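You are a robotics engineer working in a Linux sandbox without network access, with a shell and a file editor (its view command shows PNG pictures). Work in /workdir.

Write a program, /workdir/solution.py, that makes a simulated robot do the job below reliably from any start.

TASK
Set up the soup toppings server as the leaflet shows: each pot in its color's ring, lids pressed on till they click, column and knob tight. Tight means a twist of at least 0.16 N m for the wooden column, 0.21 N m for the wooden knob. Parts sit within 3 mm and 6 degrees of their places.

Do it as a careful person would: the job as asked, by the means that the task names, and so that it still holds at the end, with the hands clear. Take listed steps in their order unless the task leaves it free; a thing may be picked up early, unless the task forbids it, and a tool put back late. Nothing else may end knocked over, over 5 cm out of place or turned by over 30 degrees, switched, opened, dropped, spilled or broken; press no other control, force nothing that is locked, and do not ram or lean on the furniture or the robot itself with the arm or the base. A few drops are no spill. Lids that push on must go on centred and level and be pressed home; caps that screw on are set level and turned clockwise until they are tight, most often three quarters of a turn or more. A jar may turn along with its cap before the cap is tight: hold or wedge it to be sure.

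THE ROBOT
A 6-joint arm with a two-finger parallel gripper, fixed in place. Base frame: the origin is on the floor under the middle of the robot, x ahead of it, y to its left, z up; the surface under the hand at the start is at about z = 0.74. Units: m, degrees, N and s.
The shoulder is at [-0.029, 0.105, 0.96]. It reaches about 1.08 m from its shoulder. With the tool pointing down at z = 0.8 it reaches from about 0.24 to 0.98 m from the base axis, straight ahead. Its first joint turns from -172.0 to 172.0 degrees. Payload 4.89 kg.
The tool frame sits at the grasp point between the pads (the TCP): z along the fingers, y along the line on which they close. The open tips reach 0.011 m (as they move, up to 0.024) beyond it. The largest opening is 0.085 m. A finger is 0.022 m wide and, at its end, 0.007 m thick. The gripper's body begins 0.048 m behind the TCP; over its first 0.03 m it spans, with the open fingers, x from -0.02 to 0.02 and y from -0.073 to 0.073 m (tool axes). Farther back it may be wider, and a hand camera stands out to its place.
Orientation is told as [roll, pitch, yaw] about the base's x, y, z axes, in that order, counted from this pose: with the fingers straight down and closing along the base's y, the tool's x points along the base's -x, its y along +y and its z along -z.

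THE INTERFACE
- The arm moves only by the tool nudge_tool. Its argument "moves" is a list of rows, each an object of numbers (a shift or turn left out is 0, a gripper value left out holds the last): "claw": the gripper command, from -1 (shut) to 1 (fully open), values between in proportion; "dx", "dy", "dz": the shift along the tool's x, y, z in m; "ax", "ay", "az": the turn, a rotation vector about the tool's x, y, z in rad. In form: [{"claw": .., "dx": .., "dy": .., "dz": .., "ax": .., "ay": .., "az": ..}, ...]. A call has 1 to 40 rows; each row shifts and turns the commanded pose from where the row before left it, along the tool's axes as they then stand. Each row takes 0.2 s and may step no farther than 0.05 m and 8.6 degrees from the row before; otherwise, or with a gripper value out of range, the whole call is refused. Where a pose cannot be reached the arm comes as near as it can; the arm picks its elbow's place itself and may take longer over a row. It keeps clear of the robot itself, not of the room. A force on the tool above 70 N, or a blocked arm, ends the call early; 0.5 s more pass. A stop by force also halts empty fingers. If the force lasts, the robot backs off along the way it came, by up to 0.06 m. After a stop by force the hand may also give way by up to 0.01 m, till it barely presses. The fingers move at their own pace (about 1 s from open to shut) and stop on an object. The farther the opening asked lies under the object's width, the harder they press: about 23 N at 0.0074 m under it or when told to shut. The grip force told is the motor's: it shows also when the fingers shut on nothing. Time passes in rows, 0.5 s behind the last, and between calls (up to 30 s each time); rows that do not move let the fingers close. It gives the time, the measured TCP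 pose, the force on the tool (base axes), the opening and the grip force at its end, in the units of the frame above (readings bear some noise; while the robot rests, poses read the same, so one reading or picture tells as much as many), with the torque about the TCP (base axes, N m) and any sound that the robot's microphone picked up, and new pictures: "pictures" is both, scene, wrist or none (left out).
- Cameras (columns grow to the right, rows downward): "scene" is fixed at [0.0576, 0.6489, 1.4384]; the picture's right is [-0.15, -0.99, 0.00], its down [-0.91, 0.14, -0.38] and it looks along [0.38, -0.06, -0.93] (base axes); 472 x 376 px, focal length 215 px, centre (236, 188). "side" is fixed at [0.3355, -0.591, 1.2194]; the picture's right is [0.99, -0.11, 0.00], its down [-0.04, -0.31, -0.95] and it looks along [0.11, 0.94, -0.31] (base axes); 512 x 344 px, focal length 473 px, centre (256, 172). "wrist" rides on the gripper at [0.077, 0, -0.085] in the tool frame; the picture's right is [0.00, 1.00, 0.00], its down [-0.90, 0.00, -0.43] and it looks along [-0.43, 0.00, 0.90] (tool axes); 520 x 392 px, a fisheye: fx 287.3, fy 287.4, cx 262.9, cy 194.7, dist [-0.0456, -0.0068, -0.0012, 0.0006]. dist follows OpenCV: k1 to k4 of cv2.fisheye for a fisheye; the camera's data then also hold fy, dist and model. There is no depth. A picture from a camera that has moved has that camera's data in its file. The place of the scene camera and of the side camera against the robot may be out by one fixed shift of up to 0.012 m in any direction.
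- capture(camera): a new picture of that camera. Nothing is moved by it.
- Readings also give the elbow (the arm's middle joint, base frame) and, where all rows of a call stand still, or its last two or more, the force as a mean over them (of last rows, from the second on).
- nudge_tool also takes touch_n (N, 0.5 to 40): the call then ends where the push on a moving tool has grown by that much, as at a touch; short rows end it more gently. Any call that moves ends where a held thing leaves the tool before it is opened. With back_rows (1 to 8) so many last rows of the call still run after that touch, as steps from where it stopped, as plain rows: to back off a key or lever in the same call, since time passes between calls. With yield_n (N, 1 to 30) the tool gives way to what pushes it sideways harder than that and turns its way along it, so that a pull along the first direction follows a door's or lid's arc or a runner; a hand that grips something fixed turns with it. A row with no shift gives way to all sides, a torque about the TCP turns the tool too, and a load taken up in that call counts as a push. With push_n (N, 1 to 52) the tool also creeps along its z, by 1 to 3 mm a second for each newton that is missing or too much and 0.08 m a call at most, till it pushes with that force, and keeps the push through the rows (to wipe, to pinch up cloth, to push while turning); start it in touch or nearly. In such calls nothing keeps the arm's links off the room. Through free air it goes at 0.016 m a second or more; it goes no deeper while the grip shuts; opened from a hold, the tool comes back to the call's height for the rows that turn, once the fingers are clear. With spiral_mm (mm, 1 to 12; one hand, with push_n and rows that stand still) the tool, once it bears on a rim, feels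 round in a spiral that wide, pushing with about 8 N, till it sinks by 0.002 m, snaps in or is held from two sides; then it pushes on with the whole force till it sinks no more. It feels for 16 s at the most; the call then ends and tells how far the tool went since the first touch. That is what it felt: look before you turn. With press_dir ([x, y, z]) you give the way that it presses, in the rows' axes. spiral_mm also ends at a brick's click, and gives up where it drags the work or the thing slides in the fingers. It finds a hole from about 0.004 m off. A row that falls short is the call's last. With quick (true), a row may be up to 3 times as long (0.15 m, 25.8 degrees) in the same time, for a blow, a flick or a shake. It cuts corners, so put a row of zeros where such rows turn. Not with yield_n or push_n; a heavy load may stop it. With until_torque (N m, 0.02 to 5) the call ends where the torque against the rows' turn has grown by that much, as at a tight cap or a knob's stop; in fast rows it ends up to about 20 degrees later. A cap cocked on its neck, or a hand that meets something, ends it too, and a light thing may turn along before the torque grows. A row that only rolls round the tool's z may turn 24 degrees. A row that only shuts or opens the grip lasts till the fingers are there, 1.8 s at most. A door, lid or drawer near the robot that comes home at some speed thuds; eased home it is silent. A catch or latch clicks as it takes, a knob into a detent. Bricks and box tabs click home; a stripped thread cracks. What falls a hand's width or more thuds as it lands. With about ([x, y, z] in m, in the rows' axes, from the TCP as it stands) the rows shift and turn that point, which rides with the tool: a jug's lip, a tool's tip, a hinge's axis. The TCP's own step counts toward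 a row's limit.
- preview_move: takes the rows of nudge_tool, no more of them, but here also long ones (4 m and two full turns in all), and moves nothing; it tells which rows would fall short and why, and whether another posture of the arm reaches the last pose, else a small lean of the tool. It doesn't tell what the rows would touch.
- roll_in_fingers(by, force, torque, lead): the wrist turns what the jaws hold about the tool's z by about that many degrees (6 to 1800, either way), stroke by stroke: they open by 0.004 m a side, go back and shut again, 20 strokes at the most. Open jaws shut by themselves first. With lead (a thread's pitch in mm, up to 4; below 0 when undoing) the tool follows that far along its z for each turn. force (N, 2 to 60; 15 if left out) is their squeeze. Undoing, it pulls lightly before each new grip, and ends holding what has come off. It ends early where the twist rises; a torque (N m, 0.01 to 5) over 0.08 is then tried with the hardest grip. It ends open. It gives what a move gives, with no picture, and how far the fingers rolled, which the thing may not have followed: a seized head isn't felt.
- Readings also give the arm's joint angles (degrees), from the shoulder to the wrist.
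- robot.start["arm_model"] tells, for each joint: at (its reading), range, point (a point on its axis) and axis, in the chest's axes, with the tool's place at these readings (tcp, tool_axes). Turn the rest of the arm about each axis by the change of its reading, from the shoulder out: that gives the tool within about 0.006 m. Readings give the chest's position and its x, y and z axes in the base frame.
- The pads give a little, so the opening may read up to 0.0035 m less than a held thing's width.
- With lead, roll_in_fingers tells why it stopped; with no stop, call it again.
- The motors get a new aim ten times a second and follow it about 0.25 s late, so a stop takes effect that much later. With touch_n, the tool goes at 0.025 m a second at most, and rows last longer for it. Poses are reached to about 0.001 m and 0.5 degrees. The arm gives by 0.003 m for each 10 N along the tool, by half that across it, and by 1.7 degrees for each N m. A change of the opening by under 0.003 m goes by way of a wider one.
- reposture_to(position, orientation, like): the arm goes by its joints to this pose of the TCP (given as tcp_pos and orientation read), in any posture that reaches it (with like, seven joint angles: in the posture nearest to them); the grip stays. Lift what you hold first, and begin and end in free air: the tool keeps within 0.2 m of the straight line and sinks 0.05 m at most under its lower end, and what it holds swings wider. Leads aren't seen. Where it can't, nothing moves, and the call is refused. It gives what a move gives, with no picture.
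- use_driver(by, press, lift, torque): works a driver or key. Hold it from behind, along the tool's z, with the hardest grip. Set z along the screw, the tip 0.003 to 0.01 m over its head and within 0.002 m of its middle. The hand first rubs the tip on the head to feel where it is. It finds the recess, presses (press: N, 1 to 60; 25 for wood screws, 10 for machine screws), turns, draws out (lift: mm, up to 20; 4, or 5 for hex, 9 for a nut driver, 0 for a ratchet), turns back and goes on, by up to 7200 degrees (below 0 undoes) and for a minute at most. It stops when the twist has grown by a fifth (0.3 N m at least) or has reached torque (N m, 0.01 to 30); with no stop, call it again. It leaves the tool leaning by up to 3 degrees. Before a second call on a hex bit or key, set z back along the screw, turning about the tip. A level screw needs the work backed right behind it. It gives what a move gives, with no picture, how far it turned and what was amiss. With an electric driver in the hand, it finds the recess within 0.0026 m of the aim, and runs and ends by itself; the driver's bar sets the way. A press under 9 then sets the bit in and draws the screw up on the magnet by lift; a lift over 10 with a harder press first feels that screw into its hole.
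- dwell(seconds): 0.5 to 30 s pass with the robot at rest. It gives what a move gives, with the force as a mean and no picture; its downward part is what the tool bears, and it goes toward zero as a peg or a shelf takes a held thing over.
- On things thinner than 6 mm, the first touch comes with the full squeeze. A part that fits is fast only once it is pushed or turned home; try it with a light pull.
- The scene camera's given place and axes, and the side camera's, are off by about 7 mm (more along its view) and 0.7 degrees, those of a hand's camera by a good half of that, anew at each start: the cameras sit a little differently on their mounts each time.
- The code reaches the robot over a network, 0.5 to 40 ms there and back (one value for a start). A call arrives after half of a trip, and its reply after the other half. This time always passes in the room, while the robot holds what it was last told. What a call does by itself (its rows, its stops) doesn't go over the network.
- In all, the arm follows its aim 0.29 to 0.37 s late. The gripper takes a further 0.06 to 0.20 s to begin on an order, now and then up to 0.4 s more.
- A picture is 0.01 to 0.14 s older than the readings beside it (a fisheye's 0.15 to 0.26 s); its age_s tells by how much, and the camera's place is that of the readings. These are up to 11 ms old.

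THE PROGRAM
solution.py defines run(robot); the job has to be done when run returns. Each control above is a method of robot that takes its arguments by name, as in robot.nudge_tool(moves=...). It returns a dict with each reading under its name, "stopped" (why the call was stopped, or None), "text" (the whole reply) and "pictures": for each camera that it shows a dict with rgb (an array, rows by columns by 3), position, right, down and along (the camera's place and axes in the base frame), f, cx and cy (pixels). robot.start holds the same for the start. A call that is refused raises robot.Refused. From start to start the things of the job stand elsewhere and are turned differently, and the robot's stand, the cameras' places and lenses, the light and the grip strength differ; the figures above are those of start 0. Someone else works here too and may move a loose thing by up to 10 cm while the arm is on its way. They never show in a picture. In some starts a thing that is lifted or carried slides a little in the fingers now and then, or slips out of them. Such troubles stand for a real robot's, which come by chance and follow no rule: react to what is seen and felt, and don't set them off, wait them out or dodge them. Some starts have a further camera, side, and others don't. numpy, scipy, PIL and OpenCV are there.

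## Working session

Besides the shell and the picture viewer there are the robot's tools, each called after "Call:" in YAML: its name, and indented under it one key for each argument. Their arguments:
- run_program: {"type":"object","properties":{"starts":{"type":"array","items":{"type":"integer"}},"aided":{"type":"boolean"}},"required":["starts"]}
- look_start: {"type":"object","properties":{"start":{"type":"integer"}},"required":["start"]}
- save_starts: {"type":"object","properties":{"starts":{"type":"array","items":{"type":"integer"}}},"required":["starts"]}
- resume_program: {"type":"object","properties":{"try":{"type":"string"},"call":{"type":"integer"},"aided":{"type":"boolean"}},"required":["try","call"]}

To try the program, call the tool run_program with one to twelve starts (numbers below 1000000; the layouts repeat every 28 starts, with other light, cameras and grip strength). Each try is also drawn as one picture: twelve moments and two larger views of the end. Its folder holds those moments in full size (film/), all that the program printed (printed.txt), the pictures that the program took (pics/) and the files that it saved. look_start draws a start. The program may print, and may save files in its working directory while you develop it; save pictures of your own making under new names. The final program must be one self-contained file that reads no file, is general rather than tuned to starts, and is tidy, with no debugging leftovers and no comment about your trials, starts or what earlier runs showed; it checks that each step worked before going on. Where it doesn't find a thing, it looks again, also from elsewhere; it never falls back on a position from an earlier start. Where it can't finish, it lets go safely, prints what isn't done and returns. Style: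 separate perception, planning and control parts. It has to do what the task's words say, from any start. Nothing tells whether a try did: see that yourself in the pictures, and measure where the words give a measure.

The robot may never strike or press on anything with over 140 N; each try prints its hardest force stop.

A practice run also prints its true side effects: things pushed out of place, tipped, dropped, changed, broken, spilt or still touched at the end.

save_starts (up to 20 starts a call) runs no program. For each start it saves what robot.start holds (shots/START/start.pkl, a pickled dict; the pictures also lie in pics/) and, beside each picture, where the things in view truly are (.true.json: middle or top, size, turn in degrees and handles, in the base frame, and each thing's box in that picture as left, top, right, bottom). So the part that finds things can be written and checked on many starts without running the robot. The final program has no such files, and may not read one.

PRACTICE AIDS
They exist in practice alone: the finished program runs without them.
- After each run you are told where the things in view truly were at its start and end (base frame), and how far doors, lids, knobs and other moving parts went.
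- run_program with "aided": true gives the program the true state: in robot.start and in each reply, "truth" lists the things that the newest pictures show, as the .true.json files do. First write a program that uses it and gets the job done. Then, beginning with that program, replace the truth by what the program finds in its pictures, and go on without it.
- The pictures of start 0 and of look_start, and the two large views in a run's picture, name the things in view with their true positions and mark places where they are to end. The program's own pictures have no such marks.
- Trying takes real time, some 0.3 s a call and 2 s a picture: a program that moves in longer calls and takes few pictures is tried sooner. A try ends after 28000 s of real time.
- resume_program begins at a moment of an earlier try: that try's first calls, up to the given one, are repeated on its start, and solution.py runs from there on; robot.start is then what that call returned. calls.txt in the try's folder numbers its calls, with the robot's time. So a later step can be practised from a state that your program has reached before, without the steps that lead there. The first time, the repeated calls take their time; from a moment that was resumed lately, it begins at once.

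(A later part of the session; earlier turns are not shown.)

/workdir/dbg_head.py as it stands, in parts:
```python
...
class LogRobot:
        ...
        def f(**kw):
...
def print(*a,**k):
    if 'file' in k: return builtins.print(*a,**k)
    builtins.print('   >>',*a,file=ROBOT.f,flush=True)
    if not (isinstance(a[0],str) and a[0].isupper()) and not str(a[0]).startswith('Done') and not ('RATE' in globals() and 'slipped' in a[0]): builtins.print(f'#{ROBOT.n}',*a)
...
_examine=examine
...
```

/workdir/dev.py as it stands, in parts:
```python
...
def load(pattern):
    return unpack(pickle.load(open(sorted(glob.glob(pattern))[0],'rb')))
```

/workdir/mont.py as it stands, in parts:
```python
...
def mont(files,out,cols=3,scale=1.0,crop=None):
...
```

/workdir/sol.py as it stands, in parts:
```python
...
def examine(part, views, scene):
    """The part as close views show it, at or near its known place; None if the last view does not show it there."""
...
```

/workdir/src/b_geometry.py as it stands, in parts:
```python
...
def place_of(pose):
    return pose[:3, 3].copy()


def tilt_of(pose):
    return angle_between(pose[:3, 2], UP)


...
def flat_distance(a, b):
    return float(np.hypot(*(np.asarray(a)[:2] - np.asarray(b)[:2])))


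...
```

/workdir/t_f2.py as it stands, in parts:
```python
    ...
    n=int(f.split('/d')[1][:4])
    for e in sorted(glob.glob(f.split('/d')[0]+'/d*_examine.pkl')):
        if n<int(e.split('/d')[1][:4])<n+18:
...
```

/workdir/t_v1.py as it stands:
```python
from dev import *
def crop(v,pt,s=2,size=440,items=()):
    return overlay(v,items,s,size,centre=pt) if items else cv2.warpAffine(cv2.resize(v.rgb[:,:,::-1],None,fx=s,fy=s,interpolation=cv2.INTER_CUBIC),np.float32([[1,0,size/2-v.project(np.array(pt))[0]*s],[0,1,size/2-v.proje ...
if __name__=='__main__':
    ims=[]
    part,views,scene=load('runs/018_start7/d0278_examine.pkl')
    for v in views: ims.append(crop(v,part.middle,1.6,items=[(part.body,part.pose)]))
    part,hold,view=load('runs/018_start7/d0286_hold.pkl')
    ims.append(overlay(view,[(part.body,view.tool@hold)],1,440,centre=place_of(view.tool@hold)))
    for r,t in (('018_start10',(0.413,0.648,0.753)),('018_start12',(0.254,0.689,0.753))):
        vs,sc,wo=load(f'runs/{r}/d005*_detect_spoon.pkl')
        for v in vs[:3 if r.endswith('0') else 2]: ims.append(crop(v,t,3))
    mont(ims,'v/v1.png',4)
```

Call:
run_program:
  starts: [7,8,9,11,13,15,16,19]
  aided: true

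```text
start 7: the program ran to its end; ended at 2134 s after 917 calls; force stops 0; side effects: none; picture: runs/021_start7/film.png
truly, at the start (base frame, m): marble server middle [0.412, 0.505, 0.765], turned -43.0 degrees; cheese pot middle [0.1, 0.825, 0.769], turned 10.0 degrees; chives pot middle [0.054, 0.701, 0.772], turned -41.0 degrees; bacon pot middle [0.199, 0.424, 0.764], turned 106.0 degrees; croutons pot middle [0.177, 0.709, 0.772], turned -70.0 degrees; carrot pot middle [0.342, 0.891, 0.764], turned 60.0 degrees; onion pot middle [-0.078, 0.681, 0.764], turned 49.0 degrees; topping spoon middle [0.219, 0.863, 0.806], turned -45.0 degrees; topping spoon middle [0.279, 0.803, 0.806], turned -45.0 degrees; topping spoon middle [0.339, 0.743, 0.806], turned -45.0 degrees; cracker dish middle [0.654, 0.456, 0.759], turned -10.0 degrees; pot lid middle [0.36, 0.25, 0.746], turned -42.0 degrees; pot lid middle [0.685, 0.093, 0.746], turned 102.0 degrees; pot lid middle [0.555, 0.078, 0.746], turned 25.0 degrees; pot lid middle [0.559, 0.345, 0.754], turned -132.0 degrees; pot lid middle [0.314, 0.337, 0.746], turned 63.0 degrees
truly, at the end (base frame, m): marble server middle [0.413, 0.505, 0.765], turned -43.0 degrees; cheese pot middle [0.465, 0.455, 0.786], turned -3.0 degrees; chives pot middle [0.483, 0.526, 0.786], turned 15.0 degrees; bacon pot middle [0.43, 0.576, 0.786], turned 112.0 degrees; croutons pot middle [0.359, 0.554, 0.786], turned -50.0 degrees; carrot pot middle [0.343, 0.484, 0.786], turned 33.0 degrees; onion pot middle [0.396, 0.434, 0.786], turned -46.0 degrees; topping spoon middle [0.387, 0.628, 0.745], turned -72.0 degrees; topping spoon middle [0.44, 0.411, 0.82], turned -42.0 degrees; topping spoon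 middle [0.318, 0.527, 0.82], turned -49.0 degrees; cracker dish middle [0.532, 0.474, 0.767], turned 10.0 degrees; pot lid middle [0.465, 0.455, 0.808], turned 2.0 degrees; pot lid middle [0.43, 0.576, 0.808], turned -168.0 degrees; pot lid middle [0.396, 0.434, 0.808], turned 66.0 degrees; pot lid middle [0.483, 0.526, 0.808], turned -115.0 degrees; pot lid middle [0.359, 0.554, 0.808], turned 78.0 degrees
#45 Dropped green pot 8/14 r=0.11
#141 Dropped red pot 14/24 r=0.07
#213 Dropped yellow pot 11/18 r=0.07
#319 Dropped orange pot 12/21 r=0.14
#392 Dropped lid 9/13 r=0.14
#463 Dropped lid 10/17 r=0.15
#512 Dropped lid 6/9 r=0.09
#570 Dropped lid 10/17 r=0.14
#621 Dropped column 13/22 r=0.11
#738 Dropped dish 7/11 r=0.08
#785 Gave up: the dish cannot be gripped where it is
#796 Dropped spoon 10/15 r=0.09
#834 Gave up: the spoon cannot be gripped where it is
#846 Dropped spoon 4/9 r=0.14
calls 917 pics 246 cpu 576 wall 4683 mem 534

start 8: the program ran to its end; ended at 2145 s after 1018 calls; force stops 0; side effects: none; picture: runs/021_start8/film.png
truly, at the start (base frame, m): marble server middle [0.464, 0.424, 0.765], turned -31.0 degrees; cheese pot middle [0.179, 0.68, 0.772], turned 114.0 degrees; chives pot middle [0.063, 0.742, 0.764], turned -71.0 degrees; bacon pot middle [0.243, 0.342, 0.764], turned -14.0 degrees; croutons pot middle [0.257, 0.611, 0.772], turned -97.0 degrees; carrot pot middle [0.243, 0.835, 0.768], turned -105.0 degrees; onion pot middle [0.377, 0.791, 0.764], turned 84.0 degrees; topping spoon middle [0.254, 0.757, 0.806], turned -45.0 degrees; topping spoon middle [0.315, 0.697, 0.806], turned -45.0 degrees; topping spoon middle [0.375, 0.636, 0.806], turned -45.0 degrees; cracker dish middle [0.698, 0.32,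 0.759], turned 132.0 degrees; pot lid middle [0.623, 0.06, 0.754], turned -49.0 degrees; pot lid middle [0.319, 0.235, 0.746], turned -171.0 degrees; pot lid middle [0.742, 0.028, 0.746], turned -19.0 degrees; pot lid middle [0.58, 0.259, 0.754], turned -45.0 degrees; pot lid middle [0.69, 0.136, 0.754], turned -175.0 degrees
truly, at the end (base frame, m): marble server middle [0.464, 0.424, 0.765], turned -31.0 degrees; cheese pot middle [0.526, 0.387, 0.786], turned 118.0 degrees; chives pot middle [0.529, 0.459, 0.786], turned 31.0 degrees; bacon pot middle [0.466, 0.497, 0.786], turned -121.0 degrees; croutons pot middle [0.403, 0.462, 0.786], turned -9.0 degrees; carrot pot middle [0.399, 0.389, 0.786], turned -31.0 degrees; onion pot middle [0.463, 0.351, 0.786], turned -30.0 degrees; topping spoon middle [0.51, 0.338, 0.82], turned -25.0 degrees; topping spoon middle [0.515, 0.508, 0.82], turned -31.0 degrees; topping spoon middle [0.366, 0.426, 0.82], turned -30.0 degrees; cracker dish middle [0.617, 0.392, 0.758], turned 152.0 degrees; pot lid middle [0.529, 0.459, 0.808], turned -15.0 degrees; pot lid middle [0.403, 0.462, 0.808], turned -159.0 degrees; pot lid middle [0.399, 0.389, 0.808], turned 20.0 degrees; pot lid middle [0.463, 0.351, 0.808], turned -26.0 degrees; pot lid middle [0.526, 0.387, 0.808], turned 164.0 degrees
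#72 Dropped yellow pot 13/21 r=0.07
#158 Dropped red pot 7/11 r=0.06
#454 Dropped lid 4/10 r=0.14
#529 Dropped lid 11/14 r=0.07
#653 Dropped column 10/15 r=0.06
#754 Dropped dish 6/12 r=0.15
#797 Gave up: the dish cannot be gripped where it is
#857 Dropped spoon 9/14 r=0.15
#941 The spoon is not where it was; looking for it.
calls 1018 pics 233 cpu 571 wall 4880 mem 752

start 9: the program ran to its end; ended at 1965 s after 840 calls; force stops 0; side effects: none; picture: runs/021_start9/film.png
truly, at the start (base frame, m): marble server middle [0.427, 0.593, 0.765], turned -45.0 degrees; cheese pot middle [0.218, 0.857, 0.772], turned 72.0 degrees; chives pot middle [0.327, 0.74, 0.772], turned -33.0 degrees; bacon pot middle [0.253, 0.531, 0.764], turned -52.0 degrees; croutons pot middle [0.115, 0.883, 0.772], turned 62.0 degrees; carrot pot middle [0.359, 0.959, 0.764], turned 33.0 degrees; onion pot middle [0.174, 0.778, 0.772], turned 92.0 degrees; topping spoon middle [0.219, 0.933, 0.806], turned -45.0 degrees; topping spoon middle [0.279, 0.873, 0.806], turned -45.0 degrees; topping spoon middle [0.339, 0.813, 0.806], turned -45.0 degrees; cracker dish middle [0.804, 0.535, 0.751], turned -63.0 degrees; pot lid middle [0.499, 0.396, 0.754], turned 56.0 degrees; pot lid middle [0.56, 0.279, 0.754], turned 80.0 degrees; pot lid middle [0.809, 0.362, 0.751], turned 19.0 degrees; pot lid middle [0.648, 0.349, 0.754], turned -50.0 degrees; pot lid middle [0.408, 0.257, 0.746], turned 104.0 degrees
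truly, at the end (base frame, m): marble server middle [0.427, 0.593, 0.765], turned -45.0 degrees; cheese pot middle [0.478, 0.541, 0.786], turned -91.0 degrees; chives pot middle [0.498, 0.611, 0.786], turned -45.0 degrees; bacon pot middle [0.447, 0.662, 0.786], turned -31.0 degrees; croutons pot middle [0.261, 0.581, 0.765], turned 99.0 degrees; carrot pot middle [0.357, 0.575, 0.786], turned -46.0 degrees; onion pot middle [0.409, 0.522, 0.786], turned -44.0 degrees; topping spoon middle [0.359, 0.463, 0.745], turned 85.0 degrees; topping spoon middle [0.497, 0.662, 0.82], turned -44.0 degrees; topping spoon middle [0.311, 0.654, 0.745], turned 159.0 degrees; cracker dish middle [0.428, 0.593, 0.878], turned -57.0 degrees; pot lid middle [0.447, 0.662, 0.808], turned 80.0 degrees; pot lid middle [0.498, 0.611, 0.808], turned 116.0 degrees; pot lid middle [0.357, 0.575, 0.808], turned 57.0 degrees; pot lid middle [0.478, 0.541, 0.808], turned -41.0 degrees; pot lid middle [0.408, 0.257, 0.746], turned 104.0 degrees
#69 Dropped yellow pot 8/20 r=0.16
#127 Dropped blue pot 11/16 r=0.15
#165 Gave up: the blue pot cannot be gripped where it is
#269 Dropped lid 6/10 r=0.15
#456 Dropped dish 12/15 r=0.04
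#645 Dropped spoon 4/7 r=0.11
#698 Gave up: the spoon cannot be gripped where it is
#706 The spoon is not where it was; looking for it.
#785 Dropped spoon 14/18 r=0.07
#838 Gave up: the spoon cannot be gripped where it is
calls 840 pics 217 cpu 554 wall 4421 mem 753

start 11: the program ran to its end; ended at 2986 s after 1271 calls; force stops 0; side effects: none; picture: runs/021_start11/film.png
truly, at the start (base frame, m): marble server middle [0.519, 0.505, 0.765], turned -46.0 degrees; cheese pot middle [0.174, 0.502, 0.764], turned 139.0 degrees; chives pot middle [0.083, 0.763, 0.764], turned -87.0 degrees; bacon pot middle [0.359, 0.372, 0.764], turned 174.0 degrees; croutons pot middle [0.365, 0.59, 0.772], turned 96.0 degrees; carrot pot middle [0.324, 0.955, 0.764], turned 17.0 degrees; onion pot middle [0.215, 0.666, 0.772], turned -63.0 degrees; topping spoon middle [0.325, 0.827, 0.806], turned -45.0 degrees; topping spoon middle [0.385, 0.767, 0.806], turned -45.0 degrees; topping spoon middle [0.445, 0.707, 0.806], turned -45.0 degrees; cracker dish middle [0.747, 0.432, 0.759], turned 63.0 degrees; pot lid middle [0.677, 0.334, 0.754], turned 60.0 degrees; pot lid middle [0.466, 0.267, 0.746], turned -98.0 degrees; pot lid middle [0.672, 0.011, 0.746], turned 10.0 degrees; pot lid middle [0.916, 0.291, 0.751], turned -138.0 degrees; pot lid middle [0.814, 0.2, 0.754], turned -165.0 degrees
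truly, at the end (base frame, m): marble server middle [0.519, 0.505, 0.765], turned -46.0 degrees; cheese pot middle [0.569, 0.452, 0.786], turned -171.0 degrees; chives pot middle [0.59, 0.524, 0.786], turned -51.0 degrees; bacon pot middle [0.54, 0.575, 0.786], turned -46.0 degrees; croutons pot middle [0.469, 0.557, 0.786], turned -45.0 degrees; carrot pot middle [0.448, 0.487, 0.786], turned -46.0 degrees; onion pot middle [0.5, 0.435, 0.786], turned -31.0 degrees; topping spoon middle [0.425, 0.533, 0.82], turned -45.0 degrees; topping spoon middle [0.543, 0.41, 0.82], turned -45.0 degrees; topping spoon middle [0.582, 0.569, 0.82], turned -84.0 degrees; cracker dish middle [0.67, 0.466, 0.754], turned 97.0 degrees; pot lid middle [0.54, 0.575, 0.808], turned 81.0 degrees; pot lid middle [0.59, 0.524, 0.808], turned -86.0 degrees; pot lid middle [0.569, 0.452, 0.808], turned 52.0 degrees; pot lid middle [0.448, 0.487, 0.808], turned -85.0 degrees; pot lid middle [0.5, 0.435, 0.808], turned -132.0 degrees
#45 Dropped green pot 35/39 r=0.05
#100 Dropped yellow pot 16/28 r=0.11
#133 The yellow pot is not where it was; looking for it.
#248 Dropped blue pot 9/20 r=0.12
#375 Dropped lid 8/11 r=0.06
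#431 Dropped lid 11/15 r=0.14
#483 Dropped lid 10/13 r=0.09
#541 Dropped lid 10/15 r=0.07
#654 Dropped lid 5/10 r=0.09
#724 Dropped column 7/13 r=0.11
#887 Dropped dish 7/11 r=0.08
#942 Gave up: the dish cannot be gripped where it is
#954 Dropped spoon 5/8 r=0.10
#1086 The spoon does not sit right; taking it again.
#1116 The spoon is not where it was; looking for it.
#1217 Gave up: the spoon is not to be seen
calls 1271 pics 357 cpu 777 wall 6168 mem 758

start 13: the program ran to its end; ended at 2782 s after 1334 calls; force stops 0; side effects: none; picture: runs/021_start13/film.png
truly, at the start (base frame, m): marble server middle [0.437, 0.407, 0.765], turned -151.0 degrees; cheese pot middle [0.367, 0.88, 0.764], turned 126.0 degrees; chives pot middle [0.161, 0.495, 0.764], turned -161.0 degrees; bacon pot middle [0.044, 0.606, 0.764], turned 88.0 degrees; croutons pot middle [0.603, 0.525, 0.764], turned 55.0 degrees; carrot pot middle [0.34, 0.607, 0.772], turned 85.0 degrees; onion pot middle [0.159, 0.677, 0.772], turned -101.0 degrees; topping spoon middle [0.29, 0.792, 0.806], turned -45.0 degrees; topping spoon middle [0.35, 0.732, 0.806], turned -45.0 degrees; topping spoon middle [0.41, 0.672, 0.806], turned -45.0 degrees; cracker dish middle [0.833, 0.422, 0.751], turned 37.0 degrees; pot lid middle [0.536, 0.095, 0.746], turned 142.0 degrees; pot lid middle [0.561, 0.202, 0.754], turned 143.0 degrees; pot lid middle [0.946, 0.224, 0.746], turned -106.0 degrees; pot lid middle [0.651, 0.261, 0.754], turned 134.0 degrees; pot lid middle [0.853, 0.14, 0.746], turned 30.0 degrees
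truly, at the end (base frame, m): marble server middle [0.436, 0.407, 0.765], turned -151.0 degrees; cheese pot middle [0.373, 0.371, 0.786], turned -150.0 degrees; chives pot middle [0.435, 0.333, 0.786], turned 127.0 degrees; bacon pot middle [0.499, 0.371, 0.786], turned -150.0 degrees; croutons pot middle [0.5, 0.442, 0.786], turned -158.0 degrees; carrot pot middle [0.438, 0.481, 0.786], turned -152.0 degrees; onion pot middle [0.374, 0.445, 0.786], turned -151.0 degrees; topping spoon middle [0.486, 0.491, 0.82], turned -150.0 degrees; topping spoon middle [0.338, 0.408, 0.82], turned -149.0 degrees; topping spoon middle [0.485, 0.321, 0.82], turned 28.0 degrees; cracker dish middle [0.437, 0.407, 0.878], turned 42.0 degrees; pot lid middle [0.435, 0.333, 0.808], turned 171.0 degrees; pot lid middle [0.499, 0.371, 0.808], turned 152.0 degrees; pot lid middle [0.549, 0.334, 0.757], turned 19.0 degrees; pot lid middle [0.5, 0.442, 0.808], turned -166.0 degrees; pot lid middle [0.44, 0.479, 0.816], turned 78.0 degrees
#45 Dropped red pot 21/34 r=0.11
#96 Dropped purple pot 7/10 r=0.11
#148 Dropped blue pot 9/16 r=0.12
#200 Dropped green pot 7/11 r=0.08
#332 Dropped yellow pot 15/20 r=0.06
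#448 Dropped lid 6/9 r=0.09
#523 Dropped lid 12/19 r=0.11
#721 The lid does not go in; taking it anew.
#721 Gave up: there is no place to set the lid down
#737 Dropped lid 15/21 r=0.08
#771 Gave up: the lid cannot be gripped where it is
#853 Dropped dish 10/15 r=0.12
#921 Dropped knob 10/15 r=0.08
#1083 Dropped spoon 9/23 r=0.13
#1209 The spoon does not sit right; taking it again.
#1221 The spoon is not where it was; looking for it.
calls 1334 pics 286 cpu 708 wall 6182 mem 751

start 15: the program ran to its end; ended at 2118 s after 987 calls; force stops 0; side effects: none; picture: runs/021_start15/film.png
truly, at the start (base frame, m): marble server middle [0.481, 0.469, 0.765], turned -46.0 degrees; cheese pot middle [0.344, 0.628, 0.772], turned -77.0 degrees; chives pot middle [0.238, 0.716, 0.772], turned -14.0 degrees; bacon pot middle [0.333, 0.291, 0.764], turned -50.0 degrees; croutons pot middle [0.416, 0.835, 0.764], turned -135.0 degrees; carrot pot middle [0.218, 0.854, 0.764], turned 27.0 degrees; onion pot middle [0.046, 0.698, 0.764], turned 51.0 degrees; topping spoon middle [0.29, 0.792, 0.806], turned -45.0 degrees; topping spoon middle [0.35, 0.732, 0.806], turned -45.0 degrees; topping spoon middle [0.41, 0.672, 0.806], turned -45.0 degrees; cracker dish middle [0.881, 0.416, 0.751], turned 110.0 degrees; pot lid middle [0.754, 0.208, 0.754], turned 129.0 degrees; pot lid middle [0.727, 0.058, 0.75], turned 98.0 degrees; pot lid middle [0.437, 0.167, 0.746], turned -100.0 degrees; pot lid middle [0.585, 0.144, 0.751], turned -113.0 degrees; pot lid middle [0.641, 0.218, 0.754], turned -137.0 degrees
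truly, at the end (base frame, m): marble server middle [0.48, 0.469, 0.765], turned -46.0 degrees; cheese pot middle [0.532, 0.416, 0.786], turned -83.0 degrees; chives pot middle [0.551, 0.486, 0.786], turned -46.0 degrees; bacon pot middle [0.5, 0.539, 0.786], turned -44.0 degrees; croutons pot middle [0.484, 0.645, 0.764], turned -21.0 degrees; carrot pot middle [0.409, 0.451, 0.786], turned -47.0 degrees; onion pot middle [0.46, 0.398, 0.786], turned -39.0 degrees; topping spoon middle [0.35, 0.732, 0.806], turned -159.0 degrees; topping spoon middle [0.551, 0.537, 0.82], turned 63.0 degrees; topping spoon middle [0.504, 0.374, 0.82], turned -45.0 degrees; cracker dish middle [0.481, 0.468, 0.878], turned 121.0 degrees; pot lid middle [0.46, 0.398, 0.808], turned 158.0 degrees; pot lid middle [0.5, 0.539, 0.808], turned 142.0 degrees; pot lid middle [0.409, 0.451, 0.808], turned -66.0 degrees; pot lid middle [0.532, 0.416, 0.808], turned -89.0 degrees; pot lid middle [0.551, 0.486, 0.808], turned -113.0 degrees
#48 Dropped purple pot 12/16 r=0.09
#129 Dropped orange pot 12/16 r=0.13
#183 Dropped yellow pot 6/12 r=0.03
#279 Dropped red pot 3/12 r=0.16
#335 Dropped blue pot 13/19 r=0.12
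#374 Gave up: the blue pot cannot be gripped where it is
#386 Dropped lid 7/12 r=0.15
#520 Dropped column 8/16 r=0.14
#632 Dropped knob 13/17 r=0.08
#785 Dropped spoon 6/15 r=0.14
#843 Dropped spoon 7/10 r=0.12
#947 Gave up: the server is not to be seen
calls 987 pics 235 cpu 483 wall 4723 mem 491

start 16: the program ran to its end; ended at 2718 s after 1290 calls; force stops 0; side effects: none; picture: runs/021_start16/film.png
truly, at the start (base frame, m): marble server middle [0.562, 0.467, 0.765], turned -48.0 degrees; cheese pot middle [0.405, 0.693, 0.772], turned -68.0 degrees; chives pot middle [0.312, 0.396, 0.764], turned 101.0 degrees; bacon pot middle [0.4, 0.304, 0.764], turned -108.0 degrees; croutons pot middle [0.191, 0.476, 0.764], turned -138.0 degrees; carrot pot middle [0.144, 0.656, 0.764], turned -143.0 degrees; onion pot middle [0.286, 0.63, 0.772], turned 146.0 degrees; topping spoon middle [0.384, 0.799, 0.806], turned -43.0 degrees; topping spoon middle [0.447, 0.741, 0.806], turned -43.0 degrees; topping spoon middle [0.509, 0.683, 0.806], turned -43.0 degrees; cracker dish middle [0.767, 0.35, 0.759], turned -45.0 degrees; pot lid middle [0.493, 0.238, 0.746], turned 34.0 degrees; pot lid middle [0.931, 0.148, 0.746], turned 69.0 degrees; pot lid middle [0.641, 0.044, 0.746], turned 78.0 degrees; pot lid middle [0.831, 0.109, 0.752], turned -27.0 degrees; pot lid middle [0.793, 0.19, 0.754], turned -128.0 degrees
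truly, at the end (base frame, m): marble server middle [0.562, 0.467, 0.765], turned -48.0 degrees; cheese pot middle [0.61, 0.412, 0.786], turned -118.0 degrees; chives pot middle [0.633, 0.482, 0.786], turned -49.0 degrees; bacon pot middle [0.584, 0.536, 0.786], turned -15.0 degrees; croutons pot middle [0.511, 0.521, 0.786], turned -47.0 degrees; carrot pot middle [0.49, 0.451, 0.786], turned -49.0 degrees; onion pot middle [0.54, 0.397, 0.786], turned -46.0 degrees; topping spoon middle [0.362, 0.787, 0.821], turned 73.0 degrees; topping spoon middle [0.468, 0.497, 0.82], turned 38.0 degrees; topping spoon middle [0.583, 0.371, 0.82], turned 128.0 degrees; cracker dish middle [0.562, 0.467, 0.878], turned -41.0 degrees; pot lid middle [0.54, 0.397, 0.808], turned 88.0 degrees; pot lid middle [0.61, 0.412, 0.808], turned 73.0 degrees; pot lid middle [0.49, 0.451, 0.808], turned 125.0 degrees; pot lid middle [0.511, 0.521, 0.808], turned 37.0 degrees; pot lid middle [0.633, 0.482, 0.808], turned -106.0 degrees
#97 Dropped purple pot 18/27 r=0.09
#163 Dropped yellow pot 9/13 r=0.03
#224 Dropped blue pot 14/20 r=0.13
#270 Dropped red pot 3/13 r=0.16
#367 Dropped lid 5/8 r=0.11
#577 Dropped dish 5/11 r=0.16
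#626 Dropped knob 12/18 r=0.06
#826 Gave up: the server is not to be seen
#917 Dropped spoon 7/10 r=0.14
#1170 Dropped spoon 8/16 r=0.09
calls 1290 pics 265 cpu 567 wall 5978 mem 496

start 19: the program ran to its end; ended at 1851 s after 729 calls; force stops 0; side effects: none; picture: runs/021_start19/film.png
truly, at the start (base frame, m): marble server middle [0.61, 0.13, 0.765], turned -90.0 degrees; cheese pot middle [0.827, 0.434, 0.764], turned -6.0 degrees; chives pot middle [0.783, 0.587, 0.764], turned -82.0 degrees; bacon pot middle [0.409, 0.16, 0.764], turned -48.0 degrees; croutons pot middle [0.604, 0.298, 0.772], turned -122.0 degrees; carrot pot middle [0.513, 0.569, 0.768], turned -60.0 degrees; onion pot middle [0.485, 0.419, 0.772], turned -44.0 degrees; topping spoon middle [0.715, 0.505, 0.806], turned -90.0 degrees; topping spoon middle [0.715, 0.42, 0.806], turned -90.0 degrees; topping spoon middle [0.715, 0.335, 0.806], turned -90.0 degrees; cracker dish middle [0.745, -0.066, 0.759], turned -8.0 degrees; pot lid middle [0.478, -0.366, 0.746], turned 111.0 degrees; pot lid middle [0.625, -0.243, 0.754], turned 178.0 degrees; pot lid middle [0.424, 0.019, 0.746], turned -96.0 degrees; pot lid middle [0.593, -0.077, 0.754], turned -90.0 degrees; pot lid middle [0.457, -0.183, 0.75], turned 19.0 degrees
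truly, at the end (base frame, m): marble server middle [0.61, 0.13, 0.765], turned -90.0 degrees; cheese pot middle [0.609, 0.057, 0.786], turned -91.0 degrees; chives pot middle [0.672, 0.093, 0.786], turned -91.0 degrees; bacon pot middle [0.672, 0.166, 0.786], turned -91.0 degrees; croutons pot middle [0.61, 0.204, 0.786], turned -45.0 degrees; carrot pot middle [0.546, 0.167, 0.786], turned -90.0 degrees; onion pot middle [0.546, 0.094, 0.786], turned -91.0 degrees; topping spoon middle [0.443, 0.215, 0.745], turned -103.0 degrees; topping spoon middle [0.56, 0.215, 0.82], turned 8.0 degrees; topping spoon middle [0.608, 0.252, 0.745], turned 98.0 degrees; cracker dish middle [0.609, 0.13, 0.878], turned 9.0 degrees; pot lid middle [0.546, 0.167, 0.808], turned 171.0 degrees; pot lid middle [0.609, 0.057, 0.808], turned -152.0 degrees; pot lid middle [0.546, 0.094, 0.808], turned -75.0 degrees; pot lid middle [0.672, 0.166, 0.808], turned -60.0 degrees; pot lid middle [0.61, 0.204, 0.808], turned 38.0 degrees
#238 Dropped lid 7/10 r=0.05
#405 Dropped dish 6/11 r=0.12
#453 Dropped knob 13/18 r=0.11
#565 Gave up: the fingers get no hold on the knob
#577 Dropped spoon 4/9 r=0.14
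#618 Gave up: the spoon cannot be gripped where it is
#630 Dropped spoon 7/11 r=0.15
#700 Dropped spoon 13/19 r=0.07
#727 Gave up: no clear way for the hand
calls 729 pics 197 cpu 486 wall 3917 mem 465
```

```bash
cd /workdir; cat > t_g1.py <<'E'
from t_v1 import *
import re,os
ims=[]
for run in sorted(glob.glob(os.environ['R'])):
    for line in open(run+'/printed.txt'):
        m=re.match(r'#(\d+) (Gave up|Stopped): (.*)',line)
        if not m: continue
        n=int(m[1]); fs=[f for f in sorted(glob.glob(run+'/d*_examine.pkl')) if int(f.split('/d')[1][:4])<=n]
        part,views,scene=load(fs[-1]); scene.parts=[q for q in scene.parts if np.abs(q.pose-part.pose).sum()>1e-6]
        s=examine(part,views,scene) or part
        im=crop(views[-1],s.middle,1.1,320,items=[(s.body,s.pose)])
        cv2.putText(im,f'{run[9:]} #{n} {s.kind} t{tilt_of(s.pose):.0f}',(4,16),0,.5,(0,255,0),2)
        ims.append(im); print(run[9:],n,m[3][:50],fs[-1][-17:-12],np.round(s.middle,3),f't{tilt_of(s.pose):.0f} m{s.match:.2f} r{flat_distance(s.middle,place_of(scene.server)):.3f}','P'*s.perched)
mont(ims,'v/v1.png',5)
E
R='runs/021_*' python3 - < t_g1.py
```

```text
start11 942 the dish cannot be gripped where it is d0942 [0.671 0.466 0.777] t180 m0.40 r0.157 
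start11 1217 the spoon is not to be seen d1196 [0.654 0.657 0.745] t95 m0.32 r0.202 P
start13 721 there is no place to set the lid down d0549 [0.494 0.295 0.769] t64 m0.46 r0.125 P
start13 771 the lid cannot be gripped where it is d0771 [0.549 0.335 0.758] t152 m0.79 r0.133 
start15 374 the blue pot cannot be gripped where it is d0374 [0.483 0.645 0.764] t180 m0.58 r0.176 
start15 947 the server is not to be seen d0924 [0.643 0.22  0.75 ] t89 m0.52 r0.297 
start16 826 the server is not to be seen d0767 [0.415 0.547 0.751] t91 m0.43 r0.167 
start19 565 the fingers get no hold on the knob d0565 [ 0.592 -0.014  0.753] t81 m0.63 r0.145 
start19 618 the spoon cannot be gripped where it is d0618 [0.608 0.252 0.745] t89 m0.48 r0.122 
start19 727 no clear way for the hand d0727 [0.442 0.215 0.745] t91 m0.55 r0.188 
start7 785 the dish cannot be gripped where it is d0785 [0.543 0.47  0.785] t148 m0.77 r0.135 P
start7 834 the spoon cannot be gripped where it is d0834 [0.388 0.628 0.747] t87 m0.46 r0.126 
start8 797 the dish cannot be gripped where it is d0797 [0.617 0.392 0.78 ] t180 m0.53 r0.156 
start9 165 the blue pot cannot be gripped where it is d0165 [0.27  0.582 0.766] t91 m0.34 r0.158 
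start9 698 the spoon cannot be gripped where it is d0698 [0.311 0.653 0.746] t88 m0.39 r0.131 
start9 838 the spoon cannot be gripped where it is d0838 [0.359 0.462 0.745] t91 m0.53 r0.148 
```

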